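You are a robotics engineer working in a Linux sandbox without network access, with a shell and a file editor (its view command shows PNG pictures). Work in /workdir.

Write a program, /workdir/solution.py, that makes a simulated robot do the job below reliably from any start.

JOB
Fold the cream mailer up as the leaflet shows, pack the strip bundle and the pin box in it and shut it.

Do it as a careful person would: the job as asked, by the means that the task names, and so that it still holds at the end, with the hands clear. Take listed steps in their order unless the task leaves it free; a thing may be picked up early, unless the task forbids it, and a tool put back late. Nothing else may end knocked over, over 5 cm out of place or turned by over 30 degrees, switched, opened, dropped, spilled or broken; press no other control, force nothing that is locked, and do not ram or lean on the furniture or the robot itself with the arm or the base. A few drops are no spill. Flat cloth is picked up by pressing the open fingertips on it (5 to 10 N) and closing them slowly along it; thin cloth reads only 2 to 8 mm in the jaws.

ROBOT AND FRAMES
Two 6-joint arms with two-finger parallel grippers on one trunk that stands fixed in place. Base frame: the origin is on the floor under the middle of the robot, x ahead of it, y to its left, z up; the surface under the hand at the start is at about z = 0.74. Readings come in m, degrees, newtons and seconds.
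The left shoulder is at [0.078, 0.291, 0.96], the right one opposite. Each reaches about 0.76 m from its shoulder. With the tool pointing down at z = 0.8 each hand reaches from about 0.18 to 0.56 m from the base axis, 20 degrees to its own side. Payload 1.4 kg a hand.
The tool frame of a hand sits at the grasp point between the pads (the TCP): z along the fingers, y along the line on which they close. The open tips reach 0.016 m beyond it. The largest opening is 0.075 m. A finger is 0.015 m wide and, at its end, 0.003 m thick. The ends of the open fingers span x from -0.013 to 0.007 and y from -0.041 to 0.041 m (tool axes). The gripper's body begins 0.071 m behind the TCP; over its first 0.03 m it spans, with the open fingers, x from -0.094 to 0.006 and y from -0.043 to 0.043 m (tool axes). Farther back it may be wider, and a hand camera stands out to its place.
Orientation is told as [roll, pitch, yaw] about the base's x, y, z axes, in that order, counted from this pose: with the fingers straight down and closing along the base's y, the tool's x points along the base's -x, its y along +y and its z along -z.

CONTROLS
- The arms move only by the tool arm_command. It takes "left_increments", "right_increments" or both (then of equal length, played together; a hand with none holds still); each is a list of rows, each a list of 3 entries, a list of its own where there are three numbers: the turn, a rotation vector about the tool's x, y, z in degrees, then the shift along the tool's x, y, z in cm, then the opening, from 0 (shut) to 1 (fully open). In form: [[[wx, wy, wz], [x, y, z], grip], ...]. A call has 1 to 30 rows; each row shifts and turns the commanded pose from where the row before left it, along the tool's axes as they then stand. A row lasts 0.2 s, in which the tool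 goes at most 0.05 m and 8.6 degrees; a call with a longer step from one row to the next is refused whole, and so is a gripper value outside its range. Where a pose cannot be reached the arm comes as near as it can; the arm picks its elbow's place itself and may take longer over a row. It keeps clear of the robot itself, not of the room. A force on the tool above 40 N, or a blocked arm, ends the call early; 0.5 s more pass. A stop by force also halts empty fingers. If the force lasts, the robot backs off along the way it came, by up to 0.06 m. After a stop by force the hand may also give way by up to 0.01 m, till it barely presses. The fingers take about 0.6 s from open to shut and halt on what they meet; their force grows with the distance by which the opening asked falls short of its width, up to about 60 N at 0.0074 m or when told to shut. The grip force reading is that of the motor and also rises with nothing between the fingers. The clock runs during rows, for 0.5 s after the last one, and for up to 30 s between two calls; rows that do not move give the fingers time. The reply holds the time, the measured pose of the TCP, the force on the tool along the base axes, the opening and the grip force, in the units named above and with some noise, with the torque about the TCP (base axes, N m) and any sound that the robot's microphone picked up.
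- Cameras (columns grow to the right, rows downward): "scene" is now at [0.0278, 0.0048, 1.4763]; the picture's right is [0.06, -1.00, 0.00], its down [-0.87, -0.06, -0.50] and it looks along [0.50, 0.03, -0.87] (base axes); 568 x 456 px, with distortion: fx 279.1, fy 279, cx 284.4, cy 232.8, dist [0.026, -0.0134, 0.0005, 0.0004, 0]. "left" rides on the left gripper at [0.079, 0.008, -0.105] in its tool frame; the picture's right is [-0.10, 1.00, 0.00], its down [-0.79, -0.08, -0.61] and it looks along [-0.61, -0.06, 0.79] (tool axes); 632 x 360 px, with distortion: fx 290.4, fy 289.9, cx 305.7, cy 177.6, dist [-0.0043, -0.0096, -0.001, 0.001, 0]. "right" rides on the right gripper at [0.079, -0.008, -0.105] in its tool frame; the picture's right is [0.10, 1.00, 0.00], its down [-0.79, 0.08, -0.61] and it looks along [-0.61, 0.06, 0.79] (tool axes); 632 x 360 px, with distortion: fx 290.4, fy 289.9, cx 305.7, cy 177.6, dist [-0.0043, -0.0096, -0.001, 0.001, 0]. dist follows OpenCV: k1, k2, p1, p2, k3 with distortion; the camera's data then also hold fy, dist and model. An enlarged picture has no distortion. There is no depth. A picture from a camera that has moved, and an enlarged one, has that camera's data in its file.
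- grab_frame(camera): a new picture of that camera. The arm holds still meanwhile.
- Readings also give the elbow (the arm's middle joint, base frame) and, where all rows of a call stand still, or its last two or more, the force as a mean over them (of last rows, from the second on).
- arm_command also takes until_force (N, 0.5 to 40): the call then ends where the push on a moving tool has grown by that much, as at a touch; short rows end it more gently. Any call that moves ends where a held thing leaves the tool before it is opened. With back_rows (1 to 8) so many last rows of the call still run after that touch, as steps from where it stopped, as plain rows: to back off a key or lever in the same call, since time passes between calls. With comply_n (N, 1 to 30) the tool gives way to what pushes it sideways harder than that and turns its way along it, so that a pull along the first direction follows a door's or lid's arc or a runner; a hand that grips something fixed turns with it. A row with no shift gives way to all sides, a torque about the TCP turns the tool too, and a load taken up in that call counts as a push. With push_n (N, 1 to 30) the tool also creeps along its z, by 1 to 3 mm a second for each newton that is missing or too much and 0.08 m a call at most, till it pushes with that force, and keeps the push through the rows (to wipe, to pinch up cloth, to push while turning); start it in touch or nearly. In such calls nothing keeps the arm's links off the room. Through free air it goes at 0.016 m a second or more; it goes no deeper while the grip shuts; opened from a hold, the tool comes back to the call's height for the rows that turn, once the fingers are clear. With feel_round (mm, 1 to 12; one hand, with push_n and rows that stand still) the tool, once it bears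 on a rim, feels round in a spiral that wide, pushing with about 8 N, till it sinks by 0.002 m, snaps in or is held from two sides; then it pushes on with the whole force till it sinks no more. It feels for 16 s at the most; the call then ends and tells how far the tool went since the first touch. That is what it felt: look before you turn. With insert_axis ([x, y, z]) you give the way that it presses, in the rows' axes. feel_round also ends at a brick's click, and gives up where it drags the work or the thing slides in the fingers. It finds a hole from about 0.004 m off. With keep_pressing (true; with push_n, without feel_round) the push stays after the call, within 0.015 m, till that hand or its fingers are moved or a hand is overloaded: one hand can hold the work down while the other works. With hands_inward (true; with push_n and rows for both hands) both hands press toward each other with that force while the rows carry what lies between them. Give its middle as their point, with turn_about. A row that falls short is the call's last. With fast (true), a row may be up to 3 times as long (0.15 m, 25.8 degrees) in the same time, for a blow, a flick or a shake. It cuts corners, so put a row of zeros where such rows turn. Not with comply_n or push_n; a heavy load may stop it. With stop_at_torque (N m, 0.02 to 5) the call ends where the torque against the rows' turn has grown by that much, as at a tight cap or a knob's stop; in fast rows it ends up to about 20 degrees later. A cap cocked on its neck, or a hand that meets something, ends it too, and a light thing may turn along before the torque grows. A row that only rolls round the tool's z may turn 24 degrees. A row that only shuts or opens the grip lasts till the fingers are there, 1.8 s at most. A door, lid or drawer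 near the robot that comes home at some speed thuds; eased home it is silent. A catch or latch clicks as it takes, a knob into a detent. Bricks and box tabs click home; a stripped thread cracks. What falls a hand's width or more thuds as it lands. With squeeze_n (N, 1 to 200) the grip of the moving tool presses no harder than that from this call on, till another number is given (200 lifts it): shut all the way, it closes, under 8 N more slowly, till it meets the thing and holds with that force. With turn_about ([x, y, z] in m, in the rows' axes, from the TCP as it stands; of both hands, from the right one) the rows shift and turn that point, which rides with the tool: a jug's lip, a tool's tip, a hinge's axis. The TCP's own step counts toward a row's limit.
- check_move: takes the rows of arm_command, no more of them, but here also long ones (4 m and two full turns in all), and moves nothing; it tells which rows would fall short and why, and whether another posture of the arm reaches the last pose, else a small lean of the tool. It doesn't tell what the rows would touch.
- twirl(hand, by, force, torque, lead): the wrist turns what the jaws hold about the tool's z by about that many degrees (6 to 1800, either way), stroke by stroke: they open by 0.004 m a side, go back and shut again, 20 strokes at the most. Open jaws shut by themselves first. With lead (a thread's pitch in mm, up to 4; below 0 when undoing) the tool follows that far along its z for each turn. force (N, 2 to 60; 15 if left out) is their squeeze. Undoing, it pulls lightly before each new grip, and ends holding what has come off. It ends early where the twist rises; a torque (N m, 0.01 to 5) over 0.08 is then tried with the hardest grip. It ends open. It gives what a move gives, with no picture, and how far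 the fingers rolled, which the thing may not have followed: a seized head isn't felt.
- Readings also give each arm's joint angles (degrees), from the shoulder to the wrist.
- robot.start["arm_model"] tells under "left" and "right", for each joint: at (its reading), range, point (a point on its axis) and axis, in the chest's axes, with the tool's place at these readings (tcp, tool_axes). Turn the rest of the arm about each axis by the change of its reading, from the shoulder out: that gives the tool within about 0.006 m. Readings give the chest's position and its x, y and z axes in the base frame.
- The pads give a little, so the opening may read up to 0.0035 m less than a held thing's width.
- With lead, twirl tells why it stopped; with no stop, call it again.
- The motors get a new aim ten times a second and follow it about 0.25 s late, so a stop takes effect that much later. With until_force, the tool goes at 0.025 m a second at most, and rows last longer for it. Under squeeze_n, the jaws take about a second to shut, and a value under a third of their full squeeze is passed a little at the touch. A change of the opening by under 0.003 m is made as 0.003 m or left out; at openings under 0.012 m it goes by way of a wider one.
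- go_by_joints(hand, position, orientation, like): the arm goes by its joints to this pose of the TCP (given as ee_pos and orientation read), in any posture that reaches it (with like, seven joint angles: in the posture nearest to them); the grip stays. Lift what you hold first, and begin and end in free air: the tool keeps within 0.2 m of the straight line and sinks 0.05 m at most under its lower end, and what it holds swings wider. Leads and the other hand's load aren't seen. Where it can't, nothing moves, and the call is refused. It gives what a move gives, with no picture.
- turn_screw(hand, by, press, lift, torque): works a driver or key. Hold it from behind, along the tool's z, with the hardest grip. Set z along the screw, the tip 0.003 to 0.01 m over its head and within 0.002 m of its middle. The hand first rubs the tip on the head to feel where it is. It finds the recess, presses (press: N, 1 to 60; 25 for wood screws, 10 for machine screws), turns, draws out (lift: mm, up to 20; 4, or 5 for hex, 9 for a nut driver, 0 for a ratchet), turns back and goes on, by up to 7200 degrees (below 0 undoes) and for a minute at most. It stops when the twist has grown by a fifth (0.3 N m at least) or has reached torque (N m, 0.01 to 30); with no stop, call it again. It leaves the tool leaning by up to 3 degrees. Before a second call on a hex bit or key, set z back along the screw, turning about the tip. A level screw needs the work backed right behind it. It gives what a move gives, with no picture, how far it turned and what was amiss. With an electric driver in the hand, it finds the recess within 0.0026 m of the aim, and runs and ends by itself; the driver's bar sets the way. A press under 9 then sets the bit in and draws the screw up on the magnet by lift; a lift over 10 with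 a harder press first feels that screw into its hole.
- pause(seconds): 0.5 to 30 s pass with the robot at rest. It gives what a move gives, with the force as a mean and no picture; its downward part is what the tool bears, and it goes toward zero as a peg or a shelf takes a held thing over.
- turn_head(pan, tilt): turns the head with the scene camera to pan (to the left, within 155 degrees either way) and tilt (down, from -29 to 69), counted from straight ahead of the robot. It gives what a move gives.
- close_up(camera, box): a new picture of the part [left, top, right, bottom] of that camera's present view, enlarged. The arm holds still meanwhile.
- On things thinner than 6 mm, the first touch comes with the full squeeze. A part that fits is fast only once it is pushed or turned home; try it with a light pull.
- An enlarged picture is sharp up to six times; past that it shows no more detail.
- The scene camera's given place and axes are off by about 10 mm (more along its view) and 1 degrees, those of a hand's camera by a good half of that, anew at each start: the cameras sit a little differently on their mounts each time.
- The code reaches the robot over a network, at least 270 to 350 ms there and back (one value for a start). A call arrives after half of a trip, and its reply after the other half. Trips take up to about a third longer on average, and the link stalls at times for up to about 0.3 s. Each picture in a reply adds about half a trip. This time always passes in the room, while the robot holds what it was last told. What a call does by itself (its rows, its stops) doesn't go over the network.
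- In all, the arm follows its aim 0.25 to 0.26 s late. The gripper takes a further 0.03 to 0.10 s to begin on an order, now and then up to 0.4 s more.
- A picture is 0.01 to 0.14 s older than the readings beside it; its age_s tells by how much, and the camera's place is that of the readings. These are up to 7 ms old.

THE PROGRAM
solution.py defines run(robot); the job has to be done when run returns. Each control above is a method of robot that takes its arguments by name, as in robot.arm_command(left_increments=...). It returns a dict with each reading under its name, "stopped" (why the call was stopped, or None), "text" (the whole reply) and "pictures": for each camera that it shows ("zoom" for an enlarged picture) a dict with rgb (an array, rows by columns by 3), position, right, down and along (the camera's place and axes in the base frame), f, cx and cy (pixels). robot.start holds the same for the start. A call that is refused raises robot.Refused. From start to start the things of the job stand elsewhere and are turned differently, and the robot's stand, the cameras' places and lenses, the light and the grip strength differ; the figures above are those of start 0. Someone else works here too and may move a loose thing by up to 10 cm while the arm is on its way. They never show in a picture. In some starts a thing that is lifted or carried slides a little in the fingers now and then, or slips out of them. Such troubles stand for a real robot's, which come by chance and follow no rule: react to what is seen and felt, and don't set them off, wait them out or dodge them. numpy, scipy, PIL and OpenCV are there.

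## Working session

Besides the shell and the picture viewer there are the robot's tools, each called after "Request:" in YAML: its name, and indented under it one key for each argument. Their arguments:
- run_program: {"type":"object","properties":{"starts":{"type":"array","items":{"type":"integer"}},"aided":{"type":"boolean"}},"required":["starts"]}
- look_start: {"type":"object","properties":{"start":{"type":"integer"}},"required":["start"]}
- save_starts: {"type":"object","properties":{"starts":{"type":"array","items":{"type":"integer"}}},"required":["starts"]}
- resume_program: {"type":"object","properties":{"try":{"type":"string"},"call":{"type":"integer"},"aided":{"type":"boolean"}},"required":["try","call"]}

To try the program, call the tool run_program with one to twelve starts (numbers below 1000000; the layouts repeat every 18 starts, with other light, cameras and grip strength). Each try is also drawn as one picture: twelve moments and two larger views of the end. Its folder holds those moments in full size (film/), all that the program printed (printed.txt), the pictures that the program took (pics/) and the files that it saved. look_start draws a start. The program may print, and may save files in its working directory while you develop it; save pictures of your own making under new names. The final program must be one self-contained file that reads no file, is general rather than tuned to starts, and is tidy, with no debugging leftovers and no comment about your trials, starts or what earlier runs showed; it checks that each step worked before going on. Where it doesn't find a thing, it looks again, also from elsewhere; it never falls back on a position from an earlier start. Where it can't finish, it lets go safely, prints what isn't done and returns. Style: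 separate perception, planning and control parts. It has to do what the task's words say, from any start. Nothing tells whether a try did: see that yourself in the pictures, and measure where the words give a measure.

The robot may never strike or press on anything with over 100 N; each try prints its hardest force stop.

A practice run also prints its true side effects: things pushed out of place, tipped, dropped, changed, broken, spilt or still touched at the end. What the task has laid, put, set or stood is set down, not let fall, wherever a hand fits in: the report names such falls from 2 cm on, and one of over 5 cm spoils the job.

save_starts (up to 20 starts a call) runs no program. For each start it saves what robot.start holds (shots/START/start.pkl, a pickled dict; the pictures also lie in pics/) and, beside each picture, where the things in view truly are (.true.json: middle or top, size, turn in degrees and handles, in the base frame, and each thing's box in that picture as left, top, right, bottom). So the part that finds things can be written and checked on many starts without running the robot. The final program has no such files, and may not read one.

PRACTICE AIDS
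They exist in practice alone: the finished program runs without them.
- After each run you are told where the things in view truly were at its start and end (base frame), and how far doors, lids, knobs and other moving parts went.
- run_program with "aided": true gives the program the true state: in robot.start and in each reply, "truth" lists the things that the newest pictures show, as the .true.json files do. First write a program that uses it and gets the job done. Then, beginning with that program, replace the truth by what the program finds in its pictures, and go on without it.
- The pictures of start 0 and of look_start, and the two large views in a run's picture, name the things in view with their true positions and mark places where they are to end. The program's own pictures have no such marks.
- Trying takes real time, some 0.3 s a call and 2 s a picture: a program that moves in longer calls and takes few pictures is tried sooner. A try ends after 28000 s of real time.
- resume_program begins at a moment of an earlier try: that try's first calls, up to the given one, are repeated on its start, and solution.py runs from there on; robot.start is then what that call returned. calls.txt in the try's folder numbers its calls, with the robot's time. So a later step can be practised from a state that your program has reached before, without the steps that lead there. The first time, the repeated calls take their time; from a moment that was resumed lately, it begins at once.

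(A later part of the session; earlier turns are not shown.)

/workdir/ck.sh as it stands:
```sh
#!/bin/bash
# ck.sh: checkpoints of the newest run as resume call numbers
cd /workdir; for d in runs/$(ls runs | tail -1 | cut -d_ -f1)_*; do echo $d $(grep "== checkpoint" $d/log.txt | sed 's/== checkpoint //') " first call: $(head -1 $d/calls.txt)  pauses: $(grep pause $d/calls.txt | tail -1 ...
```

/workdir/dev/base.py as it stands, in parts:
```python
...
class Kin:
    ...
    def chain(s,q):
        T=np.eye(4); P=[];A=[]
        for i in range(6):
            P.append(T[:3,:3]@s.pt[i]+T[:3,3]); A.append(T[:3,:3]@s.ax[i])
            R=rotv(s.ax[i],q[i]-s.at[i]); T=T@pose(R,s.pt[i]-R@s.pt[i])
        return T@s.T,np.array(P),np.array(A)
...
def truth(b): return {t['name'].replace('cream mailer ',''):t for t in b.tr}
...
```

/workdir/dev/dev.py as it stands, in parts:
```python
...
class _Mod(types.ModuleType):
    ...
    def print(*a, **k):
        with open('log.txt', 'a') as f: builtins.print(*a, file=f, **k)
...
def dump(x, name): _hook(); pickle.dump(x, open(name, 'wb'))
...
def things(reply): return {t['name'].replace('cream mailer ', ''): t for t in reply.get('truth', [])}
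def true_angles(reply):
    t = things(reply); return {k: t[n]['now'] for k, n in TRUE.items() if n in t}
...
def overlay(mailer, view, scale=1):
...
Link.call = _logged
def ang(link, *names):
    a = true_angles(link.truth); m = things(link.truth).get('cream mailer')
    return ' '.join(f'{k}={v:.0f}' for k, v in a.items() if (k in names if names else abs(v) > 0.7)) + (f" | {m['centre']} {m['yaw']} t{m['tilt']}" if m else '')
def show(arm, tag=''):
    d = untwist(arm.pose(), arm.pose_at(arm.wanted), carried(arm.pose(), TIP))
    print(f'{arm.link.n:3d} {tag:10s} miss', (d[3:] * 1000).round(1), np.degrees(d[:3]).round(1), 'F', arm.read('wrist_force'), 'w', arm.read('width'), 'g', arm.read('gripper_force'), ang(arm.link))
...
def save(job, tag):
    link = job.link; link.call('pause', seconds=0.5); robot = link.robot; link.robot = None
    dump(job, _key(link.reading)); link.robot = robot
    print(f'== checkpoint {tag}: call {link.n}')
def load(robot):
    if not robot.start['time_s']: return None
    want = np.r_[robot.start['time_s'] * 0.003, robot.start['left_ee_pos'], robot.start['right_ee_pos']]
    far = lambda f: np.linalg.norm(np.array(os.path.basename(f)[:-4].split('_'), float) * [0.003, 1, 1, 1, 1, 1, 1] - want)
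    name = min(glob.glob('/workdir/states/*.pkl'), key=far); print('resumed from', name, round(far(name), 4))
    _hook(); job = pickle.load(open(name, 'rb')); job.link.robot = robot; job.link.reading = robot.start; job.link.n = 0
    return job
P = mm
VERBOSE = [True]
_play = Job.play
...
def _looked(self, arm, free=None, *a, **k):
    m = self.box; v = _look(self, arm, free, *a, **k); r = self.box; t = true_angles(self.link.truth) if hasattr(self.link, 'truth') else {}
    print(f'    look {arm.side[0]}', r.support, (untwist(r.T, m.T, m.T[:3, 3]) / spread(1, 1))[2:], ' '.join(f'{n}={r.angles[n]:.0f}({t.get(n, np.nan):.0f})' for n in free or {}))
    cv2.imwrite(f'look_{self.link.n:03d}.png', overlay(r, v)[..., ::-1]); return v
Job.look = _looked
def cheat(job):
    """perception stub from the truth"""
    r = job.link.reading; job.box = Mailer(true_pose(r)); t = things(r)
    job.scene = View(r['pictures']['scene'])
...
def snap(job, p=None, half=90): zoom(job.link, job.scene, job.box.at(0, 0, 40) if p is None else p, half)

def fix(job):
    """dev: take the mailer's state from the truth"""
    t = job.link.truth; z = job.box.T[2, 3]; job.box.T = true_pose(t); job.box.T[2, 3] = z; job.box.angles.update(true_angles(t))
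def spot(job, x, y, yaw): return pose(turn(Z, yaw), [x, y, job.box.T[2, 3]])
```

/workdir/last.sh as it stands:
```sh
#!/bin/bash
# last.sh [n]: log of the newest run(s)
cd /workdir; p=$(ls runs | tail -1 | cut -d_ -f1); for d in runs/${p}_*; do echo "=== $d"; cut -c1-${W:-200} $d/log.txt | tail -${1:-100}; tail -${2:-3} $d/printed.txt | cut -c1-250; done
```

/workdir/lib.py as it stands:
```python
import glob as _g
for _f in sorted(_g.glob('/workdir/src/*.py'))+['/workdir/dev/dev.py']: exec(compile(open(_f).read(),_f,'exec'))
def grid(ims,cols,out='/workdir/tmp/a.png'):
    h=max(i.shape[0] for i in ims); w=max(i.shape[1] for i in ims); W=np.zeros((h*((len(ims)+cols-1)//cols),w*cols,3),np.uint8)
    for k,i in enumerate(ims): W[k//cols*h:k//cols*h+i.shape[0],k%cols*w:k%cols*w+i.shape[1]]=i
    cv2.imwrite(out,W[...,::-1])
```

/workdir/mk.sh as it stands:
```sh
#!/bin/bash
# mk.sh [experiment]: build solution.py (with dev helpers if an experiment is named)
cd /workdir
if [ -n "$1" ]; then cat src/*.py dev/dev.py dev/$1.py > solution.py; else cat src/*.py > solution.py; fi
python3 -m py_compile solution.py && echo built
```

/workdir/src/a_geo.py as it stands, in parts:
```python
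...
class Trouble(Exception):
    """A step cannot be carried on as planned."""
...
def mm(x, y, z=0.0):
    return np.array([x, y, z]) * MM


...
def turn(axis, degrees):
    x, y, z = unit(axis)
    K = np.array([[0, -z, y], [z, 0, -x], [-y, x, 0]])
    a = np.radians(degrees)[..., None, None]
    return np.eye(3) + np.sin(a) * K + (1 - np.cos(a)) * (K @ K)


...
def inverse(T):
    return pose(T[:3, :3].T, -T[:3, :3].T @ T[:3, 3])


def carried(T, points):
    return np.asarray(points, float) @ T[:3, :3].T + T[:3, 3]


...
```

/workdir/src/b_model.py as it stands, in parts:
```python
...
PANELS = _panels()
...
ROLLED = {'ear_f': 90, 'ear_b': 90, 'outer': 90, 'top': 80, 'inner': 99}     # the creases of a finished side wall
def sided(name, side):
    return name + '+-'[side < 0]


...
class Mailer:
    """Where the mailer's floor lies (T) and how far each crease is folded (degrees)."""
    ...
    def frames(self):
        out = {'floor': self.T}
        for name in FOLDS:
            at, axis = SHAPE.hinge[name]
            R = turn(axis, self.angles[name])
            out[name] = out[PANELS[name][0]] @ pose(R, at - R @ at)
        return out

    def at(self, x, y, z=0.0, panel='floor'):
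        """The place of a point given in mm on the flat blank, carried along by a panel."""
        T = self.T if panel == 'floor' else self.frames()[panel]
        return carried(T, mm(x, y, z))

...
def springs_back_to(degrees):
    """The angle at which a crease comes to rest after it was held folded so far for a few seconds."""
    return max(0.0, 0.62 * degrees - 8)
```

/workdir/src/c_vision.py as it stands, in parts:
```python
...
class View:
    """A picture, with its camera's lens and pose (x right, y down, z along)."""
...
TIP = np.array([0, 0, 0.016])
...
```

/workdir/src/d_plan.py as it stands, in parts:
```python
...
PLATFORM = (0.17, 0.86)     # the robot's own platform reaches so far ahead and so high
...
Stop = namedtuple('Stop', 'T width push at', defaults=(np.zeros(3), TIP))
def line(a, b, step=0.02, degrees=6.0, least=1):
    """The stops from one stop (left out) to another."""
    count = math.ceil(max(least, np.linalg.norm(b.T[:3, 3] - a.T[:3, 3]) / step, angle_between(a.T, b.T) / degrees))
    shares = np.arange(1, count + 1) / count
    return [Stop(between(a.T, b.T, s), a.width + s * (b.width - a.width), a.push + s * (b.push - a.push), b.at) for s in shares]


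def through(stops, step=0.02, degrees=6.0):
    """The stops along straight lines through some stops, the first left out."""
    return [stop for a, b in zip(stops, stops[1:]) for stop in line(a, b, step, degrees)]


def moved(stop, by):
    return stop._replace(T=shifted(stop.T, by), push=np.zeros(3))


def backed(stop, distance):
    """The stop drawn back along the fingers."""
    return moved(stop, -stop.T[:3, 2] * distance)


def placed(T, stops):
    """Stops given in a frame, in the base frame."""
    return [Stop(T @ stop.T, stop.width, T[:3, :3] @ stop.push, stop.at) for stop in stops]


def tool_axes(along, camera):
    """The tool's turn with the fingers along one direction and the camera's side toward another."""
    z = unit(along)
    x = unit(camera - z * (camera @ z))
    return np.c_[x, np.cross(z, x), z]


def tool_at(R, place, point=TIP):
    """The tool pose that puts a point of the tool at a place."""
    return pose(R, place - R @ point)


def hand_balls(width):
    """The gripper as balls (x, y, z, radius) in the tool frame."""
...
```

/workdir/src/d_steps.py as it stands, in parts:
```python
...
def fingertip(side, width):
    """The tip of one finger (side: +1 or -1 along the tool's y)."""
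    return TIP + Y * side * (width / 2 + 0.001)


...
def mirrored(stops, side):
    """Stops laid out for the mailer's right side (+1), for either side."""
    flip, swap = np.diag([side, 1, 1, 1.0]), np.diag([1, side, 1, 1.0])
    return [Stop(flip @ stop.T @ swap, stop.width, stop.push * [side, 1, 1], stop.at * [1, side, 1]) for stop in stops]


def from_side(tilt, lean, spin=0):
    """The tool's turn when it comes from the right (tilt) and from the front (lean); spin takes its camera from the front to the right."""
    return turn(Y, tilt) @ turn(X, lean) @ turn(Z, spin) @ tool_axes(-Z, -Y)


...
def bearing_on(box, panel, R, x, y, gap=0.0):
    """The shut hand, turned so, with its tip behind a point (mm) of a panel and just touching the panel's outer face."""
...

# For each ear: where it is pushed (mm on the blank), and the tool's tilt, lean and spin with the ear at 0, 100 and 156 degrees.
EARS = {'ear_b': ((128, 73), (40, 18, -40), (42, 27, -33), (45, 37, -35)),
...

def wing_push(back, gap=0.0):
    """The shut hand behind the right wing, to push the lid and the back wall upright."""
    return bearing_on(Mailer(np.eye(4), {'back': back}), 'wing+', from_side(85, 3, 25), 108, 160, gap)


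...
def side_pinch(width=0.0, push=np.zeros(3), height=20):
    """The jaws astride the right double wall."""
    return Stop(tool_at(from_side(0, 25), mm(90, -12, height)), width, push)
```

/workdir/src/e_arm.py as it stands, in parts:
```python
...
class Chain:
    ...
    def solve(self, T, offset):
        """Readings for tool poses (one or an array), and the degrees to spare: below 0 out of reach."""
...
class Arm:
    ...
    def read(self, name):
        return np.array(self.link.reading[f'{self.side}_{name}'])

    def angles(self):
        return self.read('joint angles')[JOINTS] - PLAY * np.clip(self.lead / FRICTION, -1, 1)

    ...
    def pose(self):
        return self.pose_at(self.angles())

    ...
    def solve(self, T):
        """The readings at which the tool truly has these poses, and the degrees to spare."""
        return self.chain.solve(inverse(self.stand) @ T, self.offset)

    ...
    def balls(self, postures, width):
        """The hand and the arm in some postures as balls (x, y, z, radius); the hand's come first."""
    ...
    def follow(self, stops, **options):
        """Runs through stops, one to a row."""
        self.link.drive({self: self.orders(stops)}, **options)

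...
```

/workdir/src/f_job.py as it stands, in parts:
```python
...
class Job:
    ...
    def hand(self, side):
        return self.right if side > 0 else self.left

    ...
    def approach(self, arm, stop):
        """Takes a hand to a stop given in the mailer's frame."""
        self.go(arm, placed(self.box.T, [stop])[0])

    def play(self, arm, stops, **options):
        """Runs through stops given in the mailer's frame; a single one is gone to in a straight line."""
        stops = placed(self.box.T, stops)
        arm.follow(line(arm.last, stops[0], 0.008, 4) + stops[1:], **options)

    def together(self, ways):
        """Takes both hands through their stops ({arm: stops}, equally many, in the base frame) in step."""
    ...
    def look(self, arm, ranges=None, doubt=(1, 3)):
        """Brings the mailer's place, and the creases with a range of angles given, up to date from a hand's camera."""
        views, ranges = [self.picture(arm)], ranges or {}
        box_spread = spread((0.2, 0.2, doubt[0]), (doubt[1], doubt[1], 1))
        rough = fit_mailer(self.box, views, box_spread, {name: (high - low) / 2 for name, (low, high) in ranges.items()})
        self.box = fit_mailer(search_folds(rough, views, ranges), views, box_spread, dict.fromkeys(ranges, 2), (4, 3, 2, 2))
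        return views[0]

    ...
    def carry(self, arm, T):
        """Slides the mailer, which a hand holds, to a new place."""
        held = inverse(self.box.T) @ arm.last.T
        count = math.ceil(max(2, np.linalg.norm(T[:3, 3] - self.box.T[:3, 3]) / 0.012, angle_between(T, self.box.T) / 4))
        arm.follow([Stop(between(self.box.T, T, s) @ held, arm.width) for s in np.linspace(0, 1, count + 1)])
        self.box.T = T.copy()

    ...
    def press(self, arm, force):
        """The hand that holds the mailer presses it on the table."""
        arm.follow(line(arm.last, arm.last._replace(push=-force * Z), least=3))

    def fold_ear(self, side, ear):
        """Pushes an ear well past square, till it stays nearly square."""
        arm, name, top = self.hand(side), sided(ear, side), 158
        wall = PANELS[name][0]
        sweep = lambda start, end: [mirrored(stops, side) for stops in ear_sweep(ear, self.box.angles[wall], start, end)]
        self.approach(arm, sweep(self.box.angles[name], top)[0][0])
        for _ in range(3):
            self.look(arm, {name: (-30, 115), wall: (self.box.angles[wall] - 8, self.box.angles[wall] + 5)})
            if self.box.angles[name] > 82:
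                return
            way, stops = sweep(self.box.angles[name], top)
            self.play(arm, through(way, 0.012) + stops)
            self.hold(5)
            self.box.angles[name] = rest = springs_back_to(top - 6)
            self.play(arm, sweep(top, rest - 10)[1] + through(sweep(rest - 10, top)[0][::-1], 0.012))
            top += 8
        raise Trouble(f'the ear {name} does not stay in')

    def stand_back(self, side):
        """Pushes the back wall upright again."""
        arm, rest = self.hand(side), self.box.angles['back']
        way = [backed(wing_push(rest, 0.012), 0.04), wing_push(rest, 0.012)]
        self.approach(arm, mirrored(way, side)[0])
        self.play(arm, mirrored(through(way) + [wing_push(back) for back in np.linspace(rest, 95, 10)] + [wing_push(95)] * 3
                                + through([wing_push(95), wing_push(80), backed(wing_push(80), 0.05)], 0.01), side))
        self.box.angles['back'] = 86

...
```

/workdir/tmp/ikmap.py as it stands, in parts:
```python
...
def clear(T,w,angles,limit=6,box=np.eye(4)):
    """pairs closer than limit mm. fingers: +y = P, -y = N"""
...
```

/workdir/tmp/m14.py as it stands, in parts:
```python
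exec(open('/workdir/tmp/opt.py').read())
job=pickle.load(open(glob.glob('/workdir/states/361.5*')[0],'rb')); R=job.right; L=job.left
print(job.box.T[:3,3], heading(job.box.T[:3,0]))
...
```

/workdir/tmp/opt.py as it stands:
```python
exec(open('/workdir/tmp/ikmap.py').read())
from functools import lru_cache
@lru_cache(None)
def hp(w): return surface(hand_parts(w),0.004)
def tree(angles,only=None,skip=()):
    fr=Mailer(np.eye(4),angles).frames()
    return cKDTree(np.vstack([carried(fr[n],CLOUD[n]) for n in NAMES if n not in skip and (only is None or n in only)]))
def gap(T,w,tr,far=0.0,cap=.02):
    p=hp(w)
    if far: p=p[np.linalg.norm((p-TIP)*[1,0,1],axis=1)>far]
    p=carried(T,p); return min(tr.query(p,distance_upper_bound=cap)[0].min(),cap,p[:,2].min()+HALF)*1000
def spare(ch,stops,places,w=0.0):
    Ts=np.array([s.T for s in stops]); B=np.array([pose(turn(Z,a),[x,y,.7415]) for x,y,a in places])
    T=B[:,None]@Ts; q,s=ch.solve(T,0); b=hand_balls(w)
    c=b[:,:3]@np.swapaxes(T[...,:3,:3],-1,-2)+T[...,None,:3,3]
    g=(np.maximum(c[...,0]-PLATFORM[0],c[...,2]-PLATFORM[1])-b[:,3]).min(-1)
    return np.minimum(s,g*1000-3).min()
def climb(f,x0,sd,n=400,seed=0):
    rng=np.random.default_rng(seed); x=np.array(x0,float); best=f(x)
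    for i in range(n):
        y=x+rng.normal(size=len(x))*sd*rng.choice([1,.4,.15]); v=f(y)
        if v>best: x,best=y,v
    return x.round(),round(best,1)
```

```bash
cd /workdir; W=250 ./last.sh; ./ck.sh
```

```text
=== runs/054_start12
resumed from /workdir/states/427.8_0.3869_0.3610_0.7980_0.3865_0.1241_0.7795.pkl 0.0004
  2 r1132      miss [-2.4 -1.6 -3. ] [-0.3  0.7  0.3] F [ 1.3  3.6 -0.9] w 0.0088 g 51.4 front=89 back=88 ear_f+=90 ear_b+=90 outer+=90 top+=80 inner+=100 wing+=1 ear_f-=97 top-=1 inner-=1 | [0.419, 0.197, 0.754] -95.0 t8
  3 l1133      miss [ 0.  -1.7  1.3] [ 0.2  0.3 -0.2] F [0.7 1.6 1.5] w 0.0 g 37.8 front=89 back=88 ear_f+=90 ear_b+=90 outer+=90 top+=80 inner+=100 wing+=1 ear_f-=97 ear_b-=90 top-=1 inner-=1 | [0.419, 0.197, 0.754] -95.0 t8
   # 7 stopped in row 4 (left hand): the held thing left the tool; the commanded pose is now the measured one
  8 l1136      miss [-3.2 -3.7 -3.2] [-0.4  0.4 -0.6] F [-1.9  0.   5. ] w 0.0213 g 1.6 front=89 ear_f+=90 ear_b+=90 outer+=90 top+=81 inner+=100 wing+=1 ear_f-=89 ear_b-=89 outer-=89 top-=87 inner-=78 | [0.426, 0.194, 0.741] -96.0 t0
  9 l1137      miss [-4.3 -3.4 -5.2] [-0.1  0.6 -0.7] F [-2. -2. 12.] w 0.0084 g 50.8 front=89 back=87 ear_f+=90 ear_b+=90 outer+=90 top+=81 inner+=100 wing+=1 ear_f-=90 ear_b-=90 outer-=90 top-=72 inner-=108 | [0.426, 0.193, 0.742] -96.0 t0
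   # 10 heard: click, click
 10 l1138      miss [-6.1 -3.3 -8.3] [-0.1  1.1 -0.7] F [ 0.2 -0.7  7.1] w 0.0095 g 4.9 front=89 back=88 ear_f+=90 ear_b+=90 outer+=90 top+=81 inner+=100 wing+=1 ear_f-=90 ear_b-=90 outer-=90 top-=80 inner-=100 | [0.426, 0.193, 0.742] -96.0 t0
 11 l1139      miss [-5.3 -3.1 -7.2] [-0.2  0.9 -0.7] F [ 1.3 -2.1  3.6] w 0.0088 g 51.0 front=89 back=88 ear_f+=90 ear_b+=90 outer+=90 top+=81 inner+=100 wing+=1 ear_f-=90 ear_b-=90 outer-=90 top-=80 inner-=100 | [0.426, 0.193, 0.742] -96.0 t0
== checkpoint rolled: call 13
runs/054_start12 rolled: call 13  first call: 1 2.2 s arm_command  pauses: 97 111 116 122 126 138 149 156 161 168 172 185 
```

```bash
cd /workdir
cat > tmp/end.py <<'EOF'
exec(open('/workdir/tmp/opt.py').read())
job=pickle.load(open(glob.glob('/workdir/states/361.5*')[0],'rb')); R=job.right; L=job.left
for a in (R,L): a.offset=np.zeros(6); a.stand=np.eye(4)
DONE={'front':90,'back':89,**{sided(n,s):a for n,a in ROLLED.items() for s in (1,-1)}}
def BOX(x,y,a): return pose(turn(Z,a),[x,y,.7415])
def sp(arm,stops,B):
    T=B@np.array([s.T for s in stops]); q,s=arm.solve(T); b=hand_balls(.01)
    c=b[:,:3]@np.swapaxes(T[...,:3,:3],-1,-2)+T[...,None,:3,3]
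    g=(np.maximum(c[...,0]-PLATFORM[0],c[...,2]-PLATFORM[1])-b[:,3]).min(-1)
    col=(np.linalg.norm((c-arm.base)[...,:2],axis=-1)-b[:,3]).min(-1)-.075
    jump=np.abs(np.diff(q,axis=0)).max() if len(q)>1 else 0
    return min(s.min(),g.min()*1000-3,col.min()*1000,120-jump)
def apart(a,sa,b,sb,B):
    A=a.balls(a.solve(B@np.array([s.T for s in sa]))[0],sa[0].width).reshape(-1,4); C=b.balls(b.solve(B@np.array([s.T for s in sb]))[0],sb[0].width).reshape(-1,4)
    return 1000*(cdist(A[:,:3],C[:,:3])-A[:,3:]-C[:,3]).min()
@lru_cache(None)
def tr(items,skip=()): return tree({**DONE,**dict(items)},skip=skip)
def tuck_fork(tuck,x,beta,cam,width=0.0,lid=0):
    F=Mailer(np.eye(4),{**DONE,'tuck':tuck,'lid':lid}).frames()['tuck']
    return Stop(F@tool_at(turn(Z,-beta)@tool_axes(-Y,cam*X),mm(x,255)),width)
EOF
cat > tmp/m15.py <<'EOF'
exec(open('/workdir/tmp/end.py').read())
anchor=mirrored([side_pinch()],-1)
for yaw in (-95,-75,-60,-45):
    B=BOX(.42,.2,yaw); print('yaw',yaw,'anchor',round(sp(L,anchor,B)))
    for cam in (1,-1):
        print('  R cam',cam,[(b,round(sp(R,(s:=[tuck_fork(t,40,b,cam) for t in (0,25,50,75,100)])+[backed(s[0],.05)][:0],B)),round(sp(R,[backed(s[0],.05)],B)),round(apart(R,s,L,anchor,B))) for b in (0,15,30,45,60,75)])
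        print('  L cam',cam,[(b,round(sp(L,[(s:=tuck_fork(45,-40,-b,cam)),backed(s,.05)],B))) for b in (0,15,30,45,60,75)])
EOF
python3 tmp/m15.py
```

```text
yaw -95 anchor 45
  R cam 1 [(0, -165, -184, -16), (15, -116, -127, 13), (30, -63, -66, 43), (45, -9, -4, 67), (60, 4, 46, 76), (75, 7, 37, 78)]
  L cam 1 [(0, 30), (15, 37), (30, 43), (45, 29), (60, 17), (75, -29)]
  R cam -1 [(0, -100, -122, -21), (15, -48, -61, 13), (30, -20, -18, 53), (45, -23, -20, 77), (60, -31, -27, 78), (75, -45, -42, 79)]
  L cam -1 [(0, 39), (15, 30), (30, 18), (45, 0), (60, -34), (75, -60)]
yaw -75 anchor 38
  R cam 1 [(0, -179, -198, -16), (15, -145, -159, 11), (30, -110, -119, 36), (45, -74, -78, 61), (60, -36, -38, 76), (75, 6, 7, 78)]
  L cam 1 [(0, 7), (15, 18), (30, 24), (45, 30), (60, 21), (75, 9)]
  R cam -1 [(0, -134, -155, -13), (15, -100, -115, 25), (30, -67, -77, 65), (45, -37, -42, 77), (60, -8, -10, 78), (75, -22, -12, 79)]
  L cam -1 [(0, 49), (15, 40), (30, 34), (45, 32), (60, 17), (75, -27)]
yaw -60 anchor 36
  R cam 1 [(0, -186, -205, -24), (15, -166, -182, 1), (30, -146, -160, 25), (45, -127, -139, 49), (60, -109, -122, 69), (75, -90, -112, 70)]
  L cam 1 [(0, -15), (15, 0), (30, 10), (45, 14), (60, 16), (75, 12)]
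  R cam -1 [(0, -159, -179, -15), (15, -139, -156, 25), (30, -122, -136, 64), (45, -107, -119, 71), (60, -95, -108, 67), (75, -83, -105, 65)]
  L cam -1 [(0, 49), (15, 43), (30, 32), (45, 24), (60, 20), (75, 16)]
yaw -45 anchor 37
  R cam 1 [(0, -189, -208, -34), (15, -184, -203, -10), (30, -180, -199, 14), (45, -179, -198, 38), (60, -182, -202, 43), (75, -196, -216, 45)]
  L cam 1 [(0, -43), (15, -23), (30, -8), (45, 0), (60, 2), (75, -2)]
  R cam -1 [(0, -182, -201, -18), (15, -177, -196, 21), (30, -174, -192, 46), (45, -174, -192, 40), (60, -178, -197, 39), (75, -193, -212, 44)]
  L cam -1 [(0, 32), (15, 49), (30, 35), (45, 21), (60, 11), (75, 4)]
```

```bash
cd /workdir; cat > tmp/m15.py <<'EOF'
exec(open('/workdir/tmp/end.py').read())
for x,yaw in ((.36,-80),(.36,-95),(.36,-110),(.40,-95),(.40,-110),(.44,-95)):
    B=BOX(x,.2,yaw); print('x',x,'yaw',yaw,'anchors',round(sp(L,mirrored([side_pinch()],-1),B)),round(sp(R,[side_pinch()],B)))
    for arm,s in ((R,1),(L,-1)):
      for cam in (1,-1):
        out=[]
        for b in (15,30,45,60,75):
            st=[tuck_fork(t,45*s,b*s,cam) for t in (0,25,50,75,100)]; h=tuck_fork(45,45*s,b*s,cam)
            out.append(f'{b}:{sp(arm,[backed(st[0],.045)]+st,B):4.0f}/{sp(arm,[backed(h,.045),h],B):<4.0f}')
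        print('  ',arm.side[0],'cam',f'{cam:2d}',' '.join(out))
EOF
python3 tmp/m15.py
```

```text
x 0.36 yaw -80 anchors 6 37
   r cam  1 15:-110/59   30: -61/61   45: -11/58   60:  -2/57   75:   3/38  
   r cam -1 15: -56/-5   30:  -8/1    45:  -9/3    60: -17/2    75: -34/-3  
   l cam  1 15: -79/25   30: -64/27   45: -50/31   60: -41/19   75: -86/6   
   l cam -1 15: -73/29   30: -81/25   45: -76/20   60: -64/-10  75: -66/-204
x 0.36 yaw -95 anchors 28 12
   r cam  1 15: -86/40   30: -23/64   45:  -2/62   60:  -3/50   75:  -1/38  
   r cam -1 15: -25/-24  30: -24/-14  45: -27/-8   60: -35/-7   75: -47/-10 
   l cam  1 15: -62/33   30: -50/39   45: -44/29   60: -76/16   75: -46/-19 
   l cam -1 15: -75/30   30: -72/15   45: -65/-8   60: -90/-45  75:-210/-52 
x 0.36 yaw -110 anchors 37 -2
   r cam  1 15: -64/2    30: -25/51   45: -21/60   60: -11/49   75:  -2/35  
   r cam -1 15: -43/-47  30: -42/-32  45: -44/-21  60: -49/-15  75: -56/-15 
   l cam  1 15: -49/44   30: -45/37   45: -66/21   60: -58/-9   75: -57/-41 
   l cam -1 15: -69/12   30: -64/-7   45: -79/-35  60:-197/-228 75:-215/-38 
x 0.4 yaw -95 anchors 40 43
   r cam  1 15:-110/27   30: -49/68   45:   2/67   60:   1/56   75:   4/42  
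   r cam -1 15: -43/-20  30: -21/-11  45: -24/-6   60: -32/-5   75: -46/-9  
   l cam  1 15: -47/39   30: -38/43   45: -32/29   60: -49/17   75: -57/-25 
   l cam -1 15: -57/30   30: -55/17   45: -49/-3   60: -62/-37  75:-211/-56 
x 0.4 yaw -110 anchors 47 30
   r cam  1 15: -87/-7   30: -16/54   45:   4/65   60:   2/54   75:   2/37  
   r cam -1 15: -39/-41  30: -39/-28  45: -41/-18  60: -47/-14  75: -54/-14 
   l cam  1 15: -38/52   30: -34/38   45: -47/20   60: -72/-15  75: -73/-57 
   l cam -1 15: -53/12   30: -49/-5   45: -60/-31  60:-199/-228 75:-210/-43 
x 0.44 yaw -95 anchors 50 22
   r cam  1 15:-135/10   30: -77/64   45: -21/65   60:   6/63   75:   9/46  
   r cam -1 15: -71/-16  30: -18/-8   45: -22/-4   60: -30/-4   75: -44/-8  
   l cam  1 15: -36/38   30: -28/44   45: -29/29   60: -36/17   75: -73/-35 
   l cam -1 15: -44/29   30: -42/18   45: -37/1    60: -44/-30  75:-213/-61 
```

```bash
cd /workdir; cat > tmp/m15.py <<'EOF'
exec(open('/workdir/tmp/end.py').read())
print(R.chain.limits.T)
for x,yaw in ((.42,-95),(.42,-105)):
  B=BOX(x,.2,yaw)
  for b in (50,60,70):
    for t,l in ((0,0),(45,0),(80,0),(100,0),(100,-12)):
        s=tuck_fork(t,50,b,1,lid=l); q,v=R.solve(B@s.T)
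        print(yaw,b,t,l,q.round(),round(v), clear(s.T,0.003,{**DONE,'tuck':t,'lid':l},8))
EOF
python3 tmp/m15.py
```

```text
[[-148.  -88.    2.  -88.    2. -118.]
 [ 173.  118.  175.   88.  178.  118.]]
-95 50 0 0 [ 39.  53.  45.  43.  56. -33.] 15 P1:tuck=0 P2:tuck=1 N1:tuck=0 N2:tuck=1
-95 50 45 0 [ 51.  30. 100. -13.  87. -53.] 65 P1:tuck=0 P2:tuck=1 N1:tuck=0 N2:tuck=1
-95 50 80 0 [ 57.  42. 116. -60. 101. -80.] 28 P1:tuck=0 P2:tuck=1 N1:tuck=0 N2:tuck=1
-95 50 100 0 [ 57.  57. 113. -86. 102. -98.] 2 P1:tuck=0 P2:tuck=1 N1:tuck=0 N2:tuck=1
-95 50 100 -12 [ 55.  49. 113. -70.  99. -87.] 18 P1:tuck=0 P2:tuck=1 N1:tuck=0 N2:tuck=1
-95 60 0 0 [ 37.  44.  67.  20.  50. -28.] 48 P1:tuck=0 P2:tuck=1 N1:tuck=0 N2:tuck=1
-95 60 45 0 [ 47.  30. 106. -25.  75. -54.] 63 P1:tuck=0 P2:tuck=1 N1:tuck=0 N2:tuck=1
-95 60 80 0 [ 53.  41. 119. -65.  87. -81.] 23 P1:tuck=0 P2:tuck=1 N1:tuck=0 N2:tuck=1
-95 60 100 0 [ 53.  55. 116. -86.  87. -98.] 2 P1:tuck=0 P2:tuck=1 N1:tuck=0 N2:tuck=1
-95 60 100 -12 [ 50.  48. 115. -72.  85. -88.] 16 P1:tuck=0 P2:tuck=1 N1:tuck=0 N2:tuck=1
-95 70 0 0 [ 36.  41.  81.  -3.  44. -21.] 42 P1:tuck=0 P2:tuck=1 N1:tuck=0 N2:tuck=1
-95 70 45 0 [ 44.  32. 110. -36.  64. -53.] 52 P1:tuck=0 P2:tuck=1 N1:tuck=0 N2:tuck=1
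-95 70 80 0 [ 48.  42. 120. -68.  73. -81.] 20 P1:tuck=0 P2:tuck=1 N1:tuck=0 N2:tuck=1
-95 70 100 0 [ 48.  53. 117. -84.  73. -98.] 4 P1:tuck=0 P2:tuck=1 N1:tuck=0 N2:tuck=1
-95 70 100 -12 [ 46.  49. 115. -73.  71. -88.] 15 P1:tuck=0 P2:tuck=1 N1:tuck=0 N2:tuck=1
-105 50 0 0 [ 41.  42.  64.  29.  64. -23.] 45 P1:tuck=0 P2:tuck=1 N1:tuck=0 N2:tuck=1
-105 50 45 0 [ 55.  30. 101. -13.  99. -47.] 71 P1:tuck=0 P2:tuck=1 N1:tuck=0 N2:tuck=1
-105 50 80 0 [ 61.  43. 113. -58. 116. -78.] 30 P1:tuck=0 P2:tuck=1 N1:tuck=0 N2:tuck=1
-105 50 100 0 [  62.   58.  110.  -84.  116. -100.] 4 P1:tuck=0 P2:tuck=1 N1:tuck=0 N2:tuck=1
-105 50 100 -12 [ 59.  49. 111. -69. 114. -87.] 19 P1:tuck=0 P2:tuck=1 N1:tuck=0 N2:tuck=1
-105 60 0 0 [ 39.  36.  82.   8.  59. -19.] 57 P1:tuck=0 P2:tuck=1 N1:tuck=0 N2:tuck=1
-105 60 45 0 [ 52.  29. 109. -27.  89. -49.] 61 P1:tuck=0 P2:tuck=1 N1:tuck=0 N2:tuck=1
-105 60 80 0 [ 58.  41. 119. -64. 102. -79.] 24 P1:tuck=0 P2:tuck=1 N1:tuck=0 N2:tuck=1
-105 60 100 0 [ 58.  55. 116. -85. 102. -99.] 3 P1:tuck=0 P2:tuck=1 N1:tuck=0 N2:tuck=1
-105 60 100 -12 [ 55.  48. 116. -72. 100. -87.] 16 P1:tuck=0 P2:tuck=1 N1:tuck=0 N2:tuck=1
-105 70 0 0 [ 38.  34.  94. -14.  55. -14.] 53 P1:tuck=0 P2:tuck=1 N1:tuck=0 N2:tuck=1
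-105 70 45 0 [ 48.  30. 115. -40.  78. -49.] 48 P1:tuck=0 P2:tuck=1 N1:tuck=0 N2:tuck=1
-105 70 80 0 [ 53.  42. 121. -69.  88. -80.] 19 P1:tuck=0 P2:tuck=1 N1:tuck=0 N2:tuck=1
-105 70 100 0 [ 53.  53. 119. -85.  88. -98.] 3 P1:tuck=0 P2:tuck=1 N1:tuck=0 N2:tuck=1
-105 70 100 -12 [ 51.  47. 119. -75.  86. -87.] 13 P1:tuck=0 P2:tuck=1 N1:tuck=0 N2:tuck=1
```

```bash
cd /workdir; cat > tmp/m16.py <<'EOF'
exec(open('/workdir/tmp/end.py').read())
side=int(sys.argv[1]); arm=R if side>0 else L; oth=L if side>0 else R
hold=[tuck_fork(45,-45,-20,1)] if side>0 else [tuck_fork(45,50,55,1)]
Bs=[BOX(.42,.2,-100),BOX(.40,.17,-100)]
AN=(0,25,55,80,110,135,158)
def stops(p):
    out=[]
    for a,g in [(0,.012)]+[(a,0) for a in AN]:
        Rr=from_side(*[np.interp(a,(0,80,158),p[k:9:3]) for k in range(3)])
        out.append(bearing_on(Mailer(np.eye(4),{**DONE,'tuck':45,'wing+':a}),'wing+',Rr,121,p[9],g))
    return [backed(out[0],.04)]+out
def terms(p):
    st=stops(p); ms=mirrored(st,side)
    ik=min(sp(arm,ms,B) for B in Bs)
    others=tr((('tuck',45),),('wing+',))
    g=min(gap(s.T,0.0,others) for s in st)
    own=min(gap(s.T,0.0,tree({**DONE,'wing+':a},only=['wing+']) if False else WT[a],far=.03) for s,a in zip(st[2:],AN))
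    tipd=max(-(inverse(Mailer(np.eye(4),{**DONE,'wing+':a}).frames()['wing+'])@np.r_[carried(s.T,TIP),1])[2] for s,a in zip(st[2:],AN))*1000
    ap=apart(arm,ms,oth,hold,Bs[0]) if ik>-30 else 0
    return ik,g,own,tipd,ap
WT={a:tree({**DONE,'wing+':a},only=['wing+']) for a in AN}
def f(p):
    if not 165<=p[9]<=195: return -999
    ik,g,own,tipd,ap=terms(p)
    return min(ik/2.5,g,own*2,ap/4,2.5*(13-tipd))-0.004*np.abs(p[0:6]-p[3:9]).sum()
for seed,x0 in enumerate(([55,5,10,55,15,-10,55,20,-30,185],[60,0,60,60,10,60,60,15,60,185],[60,0,-60,60,10,-60,60,15,-60,185])):
    x,v=climb(f,x0,np.r_[[10,10,20]*3,4],350,seed); print(side,x,v,np.round(terms(x)),flush=True)
EOF
(python3 tmp/m16.py 1 & python3 tmp/m16.py -1; wait)
```

```text
-1 [ 21.  15.  -0.  51.  21.  33.  45.  30. -49. 194.] 5.2 [15. 10.  8. 11. 96.]
1 [ 54. -13.   1.  64.  23.  -0.  46.  43.  -5. 176.] 12.6 [35. 13.  8.  8. 97.]
-1 [ 51.  18.  81.  55.  12.  17.  71.  29.  41. 182.] 3.4 [ 10.   7.   5.  11. 109.]
1 [ 62.  -3.  68.  74.  -5.  56.  71.  38.  64. 179.] 13.1 [35. 13. 10.  7. 92.]
-1 [  32.   16. -100.   32.    8. -101.   64.   16.  -97.  193.] 7.5 [ 19.  15.  13.  10. 103.]
1 [ 54. -13. -39.  46.  28. -19.  40.  49. -18. 184.] 12.3 [32. 13. 11.  8. 81.]
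```

```bash
cd /workdir; cat > tmp/m17.py <<'EOF'
exec(open('/workdir/tmp/end.py').read())
W={'wing+':93,'wing-':93}
PATH=[(0,55),(25,62),(45,72),(50,95),(52,118),(68,114)]
def push(lid,tuck,x,p,tilt,w):
    box=Mailer(np.eye(4),{**DONE,'lid':lid,'tuck':tuck})
    Rr=turn(X,p)@turn(Y,tilt)@tool_axes(-Z,X)
    return Stop(tool_at(Rr,box.at(x,261,-2.5,'tuck'),fingertip(-1,w)+X*.006),w)
print((turn(X,30)@tool_axes(-Z,X)).round(2))
def stop(x,p,tilt,cam):
    return Stop(tool_at(turn(X,-p)@turn(Y,-tilt)@tool_axes(-Z,cam*X),mm(x,63.5,32)),0.0)
for B in (BOX(.42,.2,-100),BOX(.40,.2,-90)):
  for x in (-10,10):
    for tilt in (30,40,50,60):
        print(x,tilt,[[round(sp(R,[push(l,t,x,p,tilt,.046)],B)) for p in ps] for (l,t),ps in zip(PATH,((20,35,50),(20,35),(35,50),(45,),(45,55),(10,45,55)))])
  for cam in (1,-1):
    for x in (-10,-35):
      print('stop',cam,x,[[ (round(sp(L,[s:=stop(x,p,t,cam)],B)),round(gap(s.T,0.,tr((('tuck',60),)+tuple(W.items()),('back',)))),round(apart(L,[s],R,[push(l,tt,0,40,45,.046) for l,tt in PATH],B))) for t in (30,45)] for p in (10,20,30)])
for l,t in PATH: print(l,t,clear(push(l,t,0,45,45,.046).T,.046,{**DONE,**W,'lid':l,'tuck':t},10))
EOF
sed -i 's/^for seed,x0 in.*/for seed,x0 in enumerate(([32,16,-100,32,8,-101,64,16,-97,190],[40,10,-100,45,10,-100,55,15,-100,185])):/; s/350,seed/600,seed/' tmp/m16.py
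(python3 tmp/m16.py -1 > tmp/o1.txt & python3 tmp/m17.py; wait; cat tmp/o1.txt)
```

```text
[[ 1.    0.    0.  ]
 [ 0.   -0.87  0.5 ]
 [ 0.   -0.5  -0.87]]
-10 30 [[-23, 8, 37], [4, 29], [43, 36], [43], [37, 22], [20, 24, -4]]
-10 40 [[17, 46, 66], [45, 69], [60, 37], [37], [38, 17], [61, 16, -6]]
-10 50 [[54, 77, 66], [79, 79], [59, 38], [32], [31, 11], [70, 17, 3]]
-10 60 [[73, 73, 60], [76, 65], [53, 31], [25], [37, 24], [63, 28, 16]]
10 30 [[-5, 26, 55], [22, 48], [63, 36], [43], [33, 18], [39, 24, -4]]
10 40 [[34, 64, 67], [63, 73], [59, 33], [37], [35, 17], [69, 16, -10]]
10 50 [[71, 77, 66], [83, 79], [55, 37], [28], [31, 8], [73, 14, -1]]
10 60 [[72, 71, 57], [74, 63], [53, 28], [25], [33, 21], [61, 25, 13]]
stop 1 -10 [[(17, 0, 35), (11, 0, 48)], [(-3, 0, 30), (-7, 0, 38)], [(-24, 0, 20), (-24, -2, 33)]]
stop 1 -35 [[(14, 0, 40), (5, 0, 56)], [(-9, 0, 35), (-19, 0, 41)], [(-30, 0, 30), (-29, -2, 39)]]
stop -1 -10 [[(18, 0, 7), (13, 0, 24)], [(-5, 1, -9), (-10, 0, 16)], [(-33, 0, -13), (-32, 0, 7)]]
stop -1 -35 [[(15, 0, 20), (8, 0, 38)], [(-9, 0, 6), (-21, 0, 19)], [(-36, 1, -2), (-38, 1, 17)]]
-10 30 [[-7, 31, 65], [27, 61], [45, 24], [26], [33, 9], [42, 10, -5]]
-10 40 [[28, 65, 64], [65, 77], [46, 22], [30], [27, 11], [70, 16, -11]]
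-10 50 [[62, 72, 62], [76, 75], [48, 23], [27], [31, 7], [70, 13, -2]]
-10 60 [[64, 72, 58], [68, 63], [51, 26], [26], [37, 25], [64, 29, 16]]
10 30 [[8, 47, 66], [44, 70], [45, 24], [26], [33, 9], [59, 10, -5]]
10 40 [[43, 72, 63], [69, 76], [46, 22], [30], [27, 11], [73, 16, -11]]
10 50 [[71, 71, 61], [75, 72], [48, 23], [27], [31, 7], [69, 13, -2]]
10 60 [[63, 70, 56], [67, 61], [51, 26], [26], [37, 25], [61, 29, 16]]
stop 1 -10 [[(32, 0, 35), (30, 0, 48)], [(16, 0, 62), (16, 0, 71)], [(-2, 0, 60), (1, -2, 74)]]
stop 1 -35 [[(29, 0, 40), (26, 0, 64)], [(13, 0, 66), (12, 0, 84)], [(-5, 0, 71), (-3, -2, 80)]]
stop -1 -10 [[(30, 0, 23), (27, 0, 24)], [(12, 1, 25), (13, 0, 38)], [(-11, 0, 10), (-7, 0, 39)]]
stop -1 -35 [[(28, 0, 23), (22, 0, 38)], [(11, 0, 37), (9, 0, 49)], [(-13, 1, 26), (-11, 1, 55)]]
0 55 N1:tuck=0 N2:tuck=3
25 62 N1:tuck=0 N2:tuck=9
45 72 N1:tuck=1
50 95 N1:tuck=1
52 118 N1:tuck=1 N2:tuck=9
68 114 N1:tuck=1 N2:tuck=7
-1 [  21.   17.  -89.   37.   20.  -83.   59.   17. -107.  195.] 9.3 [ 26.  15.  13.   9. 102.]
-1 [  13.   15.  -94.   21.   14.  -97.   52.   11. -111.  195.] 9.9 [26. 12. 11.  9. 94.]
```

```bash
cd /workdir; python3 - <<'EOF'
p='src/d_steps.py'; s=open(p).read()
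a=s.index("# For each ear:"); b=s.index("def wing_push")
s=s[:a]+'''# For each flap that is swept round: where it is pushed (mm on the blank) and how hard (N), and the tool's
# tilt, lean and spin with the flap at 0, 90 and 156 degrees. The left ones are given as their mirror images.
SWEEPS = {'ear_b': ((128, 73), 1.4, (40, 18, -40), (42, 26, -34), (45, 37, -35)),
          'ear_f': ((128, -80), 1.4, (31, 3, 20), (49, 18, -16), (43, 1, -46)),
          'wing+': ((121, 180), 2.6, (62, -3, 65), (73, 0, 58), (71, 38, 64)),
          'wing-': ((121, 192), 2.6, (21, 16, -90), (36, 18, -88), (58, 15, -107))}


def flap_sweep(angles, flap, side, start, end):
    """An ear or a wing pushed round from one angle to another: the way up to it, and the sweep."""
    point, force, *turns = SWEEPS.get(flap) or SWEEPS[sided(flap, side)]

    def stop(angle, gap=0.0):
        R = from_side(*(np.interp(angle, (0, 90, 156), values) for values in zip(*turns)))
        box = Mailer(np.eye(4), {**angles, flap + '+': angle})
        push = box.frames()[flap + '+'][:3, 2] * force * np.interp(angle - start, (0, 20, 150), (0, 0.7, 1))
        return bearing_on(box, flap + '+', R, *point, gap)._replace(push=push * (end > start))

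    way = [backed(stop(start, 0.012), 0.04), stop(start, 0.012)]
    return mirrored(way, side), mirrored([stop(a) for a in np.linspace(start, end, 2 + int(abs(end - start) / 7))], side)


'''+s[b:]
s=s.rstrip('\n')+'''


def standing(lid, tuck):
    """The mailer with its walls up, at the origin."""
    return Mailer(np.eye(4), {'back': 89, 'lid': lid, 'tuck': tuck})


def tuck_fork(side, lid, tuck, width=0.0, push=np.zeros(3)):
    """The jaws of the right (+1) or the left hand astride the tuck flap."""
    x, slant = (50, -55) if side > 0 else (-45, 20)
    return Stop(standing(lid, tuck).frames()['tuck'] @ tool_at(turn(Z, slant) @ tool_axes(-Y, X), mm(x, 255)), width, push)


# The way on which one fingertip on the tuck flap lowers the lid and turns the flap in:
# the lid's and the flap's fold, the tool's pitch, and the push toward the back and upward (N).
LID_DOWN = [(25, 62, 30, 0, -1), (45, 72, 35, 0.5, -1.5)]
TUCK_IN = [(49, 95, 42, 2.7, -1.7), (51, 120, 44, 4.5, -1.2), (60, 118, 44, 4.5, -1.4), (68, 114, 44, 4.2, -1.5)]
RIDGE = 0.046       # the opening with which the jaws span the edge between lid and tuck flap


def lid_tool(pitch):
    return turn(X, pitch) @ turn(Y, 48) @ tool_axes(-Z, X)


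def tuck_push(lid, tuck, pitch, push_y, push_z):
    at = fingertip(-1, RIDGE) * [1, -1, 1] + X * 0.006
    return Stop(tool_at(lid_tool(pitch), standing(lid, tuck).at(0, 261, -2.5, 'tuck'), at), RIDGE, np.array([0, push_y, push_z]), at)


def lid_press(lid, pitch, width, force):
    """The rear fingertip on top of the lid."""
    at = fingertip(-1, width) + X * 0.006
    return Stop(tool_at(lid_tool(pitch), standing(lid, 90).at(0, 195, -2.5, 'lid'), at), width, -force * Z, at)


def backstop(gap=0.0, force=0.0):
    """The shut left hand behind the back wall."""
    R = turn(X, -8) @ turn(Y, -35) @ tool_axes(-Z, X)
    return bearing_on(standing(45, 60), 'back', R, -20, 92, gap)._replace(push=-force * Y)
'''
s=s.replace("at = fingertip(-1, RIDGE) * [1, -1, 1] + X * 0.006","at = fingertip(1, RIDGE) + X * 0.006")
open(p,'w').write(s)

p='src/f_job.py'; s=open(p).read()
a=s.index("    def fold_ear("); b=s.index("    def stand_back")
s=s[:a]+'''    def fold_flap(self, side, flap, enough):
        """Pushes an ear or a wing well past square, till it stays in far enough."""
        arm, name, top = self.hand(side), sided(flap, side), 158
        parent = PANELS[name][0]
        sweep = lambda start, end: flap_sweep(self.box.angles, flap, side, start, end)
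        self.approach(arm, sweep(self.box.angles[name], top)[0][0])
        for _ in range(3):
            self.look(arm, {name: (-30, 115), parent: (self.box.angles[parent] - 8, self.box.angles[parent] + 5)})
            if self.box.angles[name] > enough:
                return
            way, stops = sweep(self.box.angles[name], top)
            self.play(arm, through(way, 0.012) + stops)
            self.hold(5)
            self.box.angles[name] = rest = springs_back_to(top - 6)
            self.play(arm, sweep(top, rest - 10)[1] + through(sweep(rest - 10, top)[0][::-1], 0.012))
            top += 6
        raise Trouble(f'the flap {name} does not stay in')

'''+s[b:]
s+='''
    def take_side(self, side):
        """Grips a finished side wall."""
        arm, pinch = self.hand(side), lambda width: mirrored([side_pinch(width, height=30)], side)[0]
        self.approach(arm, backed(pinch(0.035), 0.06))
        self.look(arm)
        self.play(arm, through([backed(pinch(0.035), 0.06), pinch(0.035)], 0.01) + [pinch(width) for width in (0.025, 0.015, 0, 0, 0)])

    def let_go(self, arm, way=0.065):
        """Opens a hand and draws it back along its fingers."""
        opened = [Stop(arm.last.T, width) for width in (arm.width, 0.012, 0.022, 0.03, 0.03)]
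        arm.follow(opened + line(opened[-1], backed(opened[-1], way)))

    # ------------------------------------------------------------ the lid

    def take_tuck(self, side):
        arm = self.hand(side)
        fork = lambda width: tuck_fork(side, self.box.angles['lid'], self.box.angles['tuck'], width)
        self.approach(arm, backed(fork(0.04), 0.045))
        self.look(arm, {name: (self.box.angles[name] - 10, self.box.angles[name] + 10) for name in ('lid', 'tuck')})
        self.play(arm, through([backed(fork(0.04), 0.045), fork(0.04)], 0.01) + [fork(width) for width in (0.03, 0.02, 0.01, 0, 0, 0)])

    def crease_tuck(self):
        """The right hand folds the tuck flap past square and lets it come back, still holding it."""
        bent = lambda tuck: tuck_fork(1, np.interp(tuck, (50, 105), (0, -13)), tuck, push=0.018 * tuck * Y)
        self.play(self.right, [bent(tuck) for tuck in np.linspace(self.box.angles['tuck'], 105, 24)])
        self.hold(4)
        self.play(self.right, [tuck_fork(1, lid, tuck) for lid, tuck in np.linspace((-10, 100), (0, 48), 12)])
        self.box.angles.update(lid=0, tuck=48)

    def shut_lid(self):
        """Lowers the lid, turns the tuck flap in behind the front wall and presses the lid home."""
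        pusher, stopper = self.right, self.left
        first = lambda: tuck_push(self.box.angles['lid'], self.box.angles['tuck'], 28, 0, 0)
        self.approach(pusher, moved(first(), 0.03 * Z))
        self.look(pusher, {name: (self.box.angles[name] - 10, self.box.angles[name] + 10) for name in ('lid', 'tuck')})
        self.play(pusher, through([moved(first(), 0.03 * Z), first()] + [tuck_push(*row) for row in LID_DOWN], 0.008))
        self.box.angles.update(lid=LID_DOWN[-1][0], tuck=LID_DOWN[-1][1])
        self.approach(stopper, backed(backstop(0.02), 0.03))
        self.play(stopper, through([backed(backstop(0.02), 0.03), backstop(0.015), backstop()], 0.008))
        self.together({pusher: placed(self.box.T, [tuck_push(*row) for row in TUCK_IN]),
                       stopper: placed(self.box.T, [backstop(0, row[3]) for row in TUCK_IN])})
        self.together({pusher: placed(self.box.T, [lid_press(68, 38, 0.04, 1.5), lid_press(70, 10, 0.046, 2), lid_press(80, 5, 0.062, 3), lid_press(91, 0, 0.062, 5)]),
                       stopper: placed(self.box.T, [backstop(0, 2), backstop(), backstop(), backstop(0.005)])})
        self.hold(6)
        self.play(pusher, through([lid_press(90, 0, 0.062, 0), backed(lid_press(90, 0, 0.062, 0), 0.07)]))
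        self.play(stopper, through([backstop(0.005), backed(backstop(0.02), 0.07)]))
        self.box.angles.update(lid=90, tuck=90)
'''
open(p,'w').write(s)
p='dev/dev.py'; s=open(p).read()
s=s.replace("    cv2.imwrite(f'look_{self.link.n:03d}.png', overlay(r, v)[..., ::-1]); return v",
"""    cv2.imwrite(f'look_{self.link.n:03d}.png', overlay(r, v)[..., ::-1])
    w = View.__new__(View); w.__dict__.update(v.__dict__); w.smooth = w.light = None
    dump((m, w, free, self.link.truth['truth'] if hasattr(self.link, 'truth') else None), f'look_{self.link.n:03d}.pkl')
    if FIX[0]: fix(self)
    return v""").replace("VERBOSE = [True]","VERBOSE, FIX = [True], [False]")
s=s.replace("""def ang(link, *names):
    a = true_angles(link.truth); m = things(link.truth).get('cream mailer')""","""HIDE = set()
def ang(link, *names):
    a = {k: v for k, v in true_angles(link.truth).items() if k not in HIDE}; m = things(link.truth).get('cream mailer')""")
s+='''
_together = Job.together
def _stepwise(self, ways):
    if not VERBOSE[0]: return _together(self, ways)
    for k in range(len(next(iter(ways.values())))):
        _together(self, {a: s[k:k + 1] for a, s in ways.items()})
        if VERBOSE[0] > 1: snap(self, None, 60)
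        for a in ways: show(a, 'tog' + a.side[0])
Job.together = _stepwise
def trouble(job, e):
    print('TROUBLE', e, [f'{f.name}:{f.lineno}' for f in traceback.extract_tb(e.__traceback__)]); snap(job)
'''
open(p,'w').write(s)
EOF
cat > dev/e27.py <<'EOF'
def run(robot):
    job=load(robot); L,R,link=job.left,job.right,job.link; VERBOSE[0]=True; FIX[0]=True
    HIDE.update(sided(n,s) for n in ROLLED for s in (1,-1))
    try:
        job.let_go(R); job.carry(L,spot(job,.42,.2,-100)); job.press(L,8); fix(job)
        job.take_tuck(1); job.crease_tuck(); snap(job)
        job.let_go(L); save(job,'tuck')
        job.fold_flap(-1,'wing',86); snap(job)
        job.let_go(R,.045); job.take_tuck(-1); save(job,'swapped')
        job.fold_flap(1,'wing',86); snap(job)
        job.let_go(L,.045); save(job,'wings'); VERBOSE[0]=2
        job.shut_lid(); snap(job); show(L)
    except Trouble as e: trouble(job,e)
EOF
./mk.sh e27; python3 -c "
exec(open('lib.py').read())
print(tuck_push(68,114,44,0,0).T[:3,3]*1000, lid_press(68,44,.04,0).T[:3,3]*1000, carried(tuck_push(68,114,44,0,0).T,[fingertip(1,RIDGE),fingertip(-1,RIDGE)])*1000)"
```

```text
built
[  7.88 -38.59  93.8 ] [  7.88 -40.22  88.74] [[ -4.01 -48.42  69.42]
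 [ -4.01 -13.89 102.77]]
```

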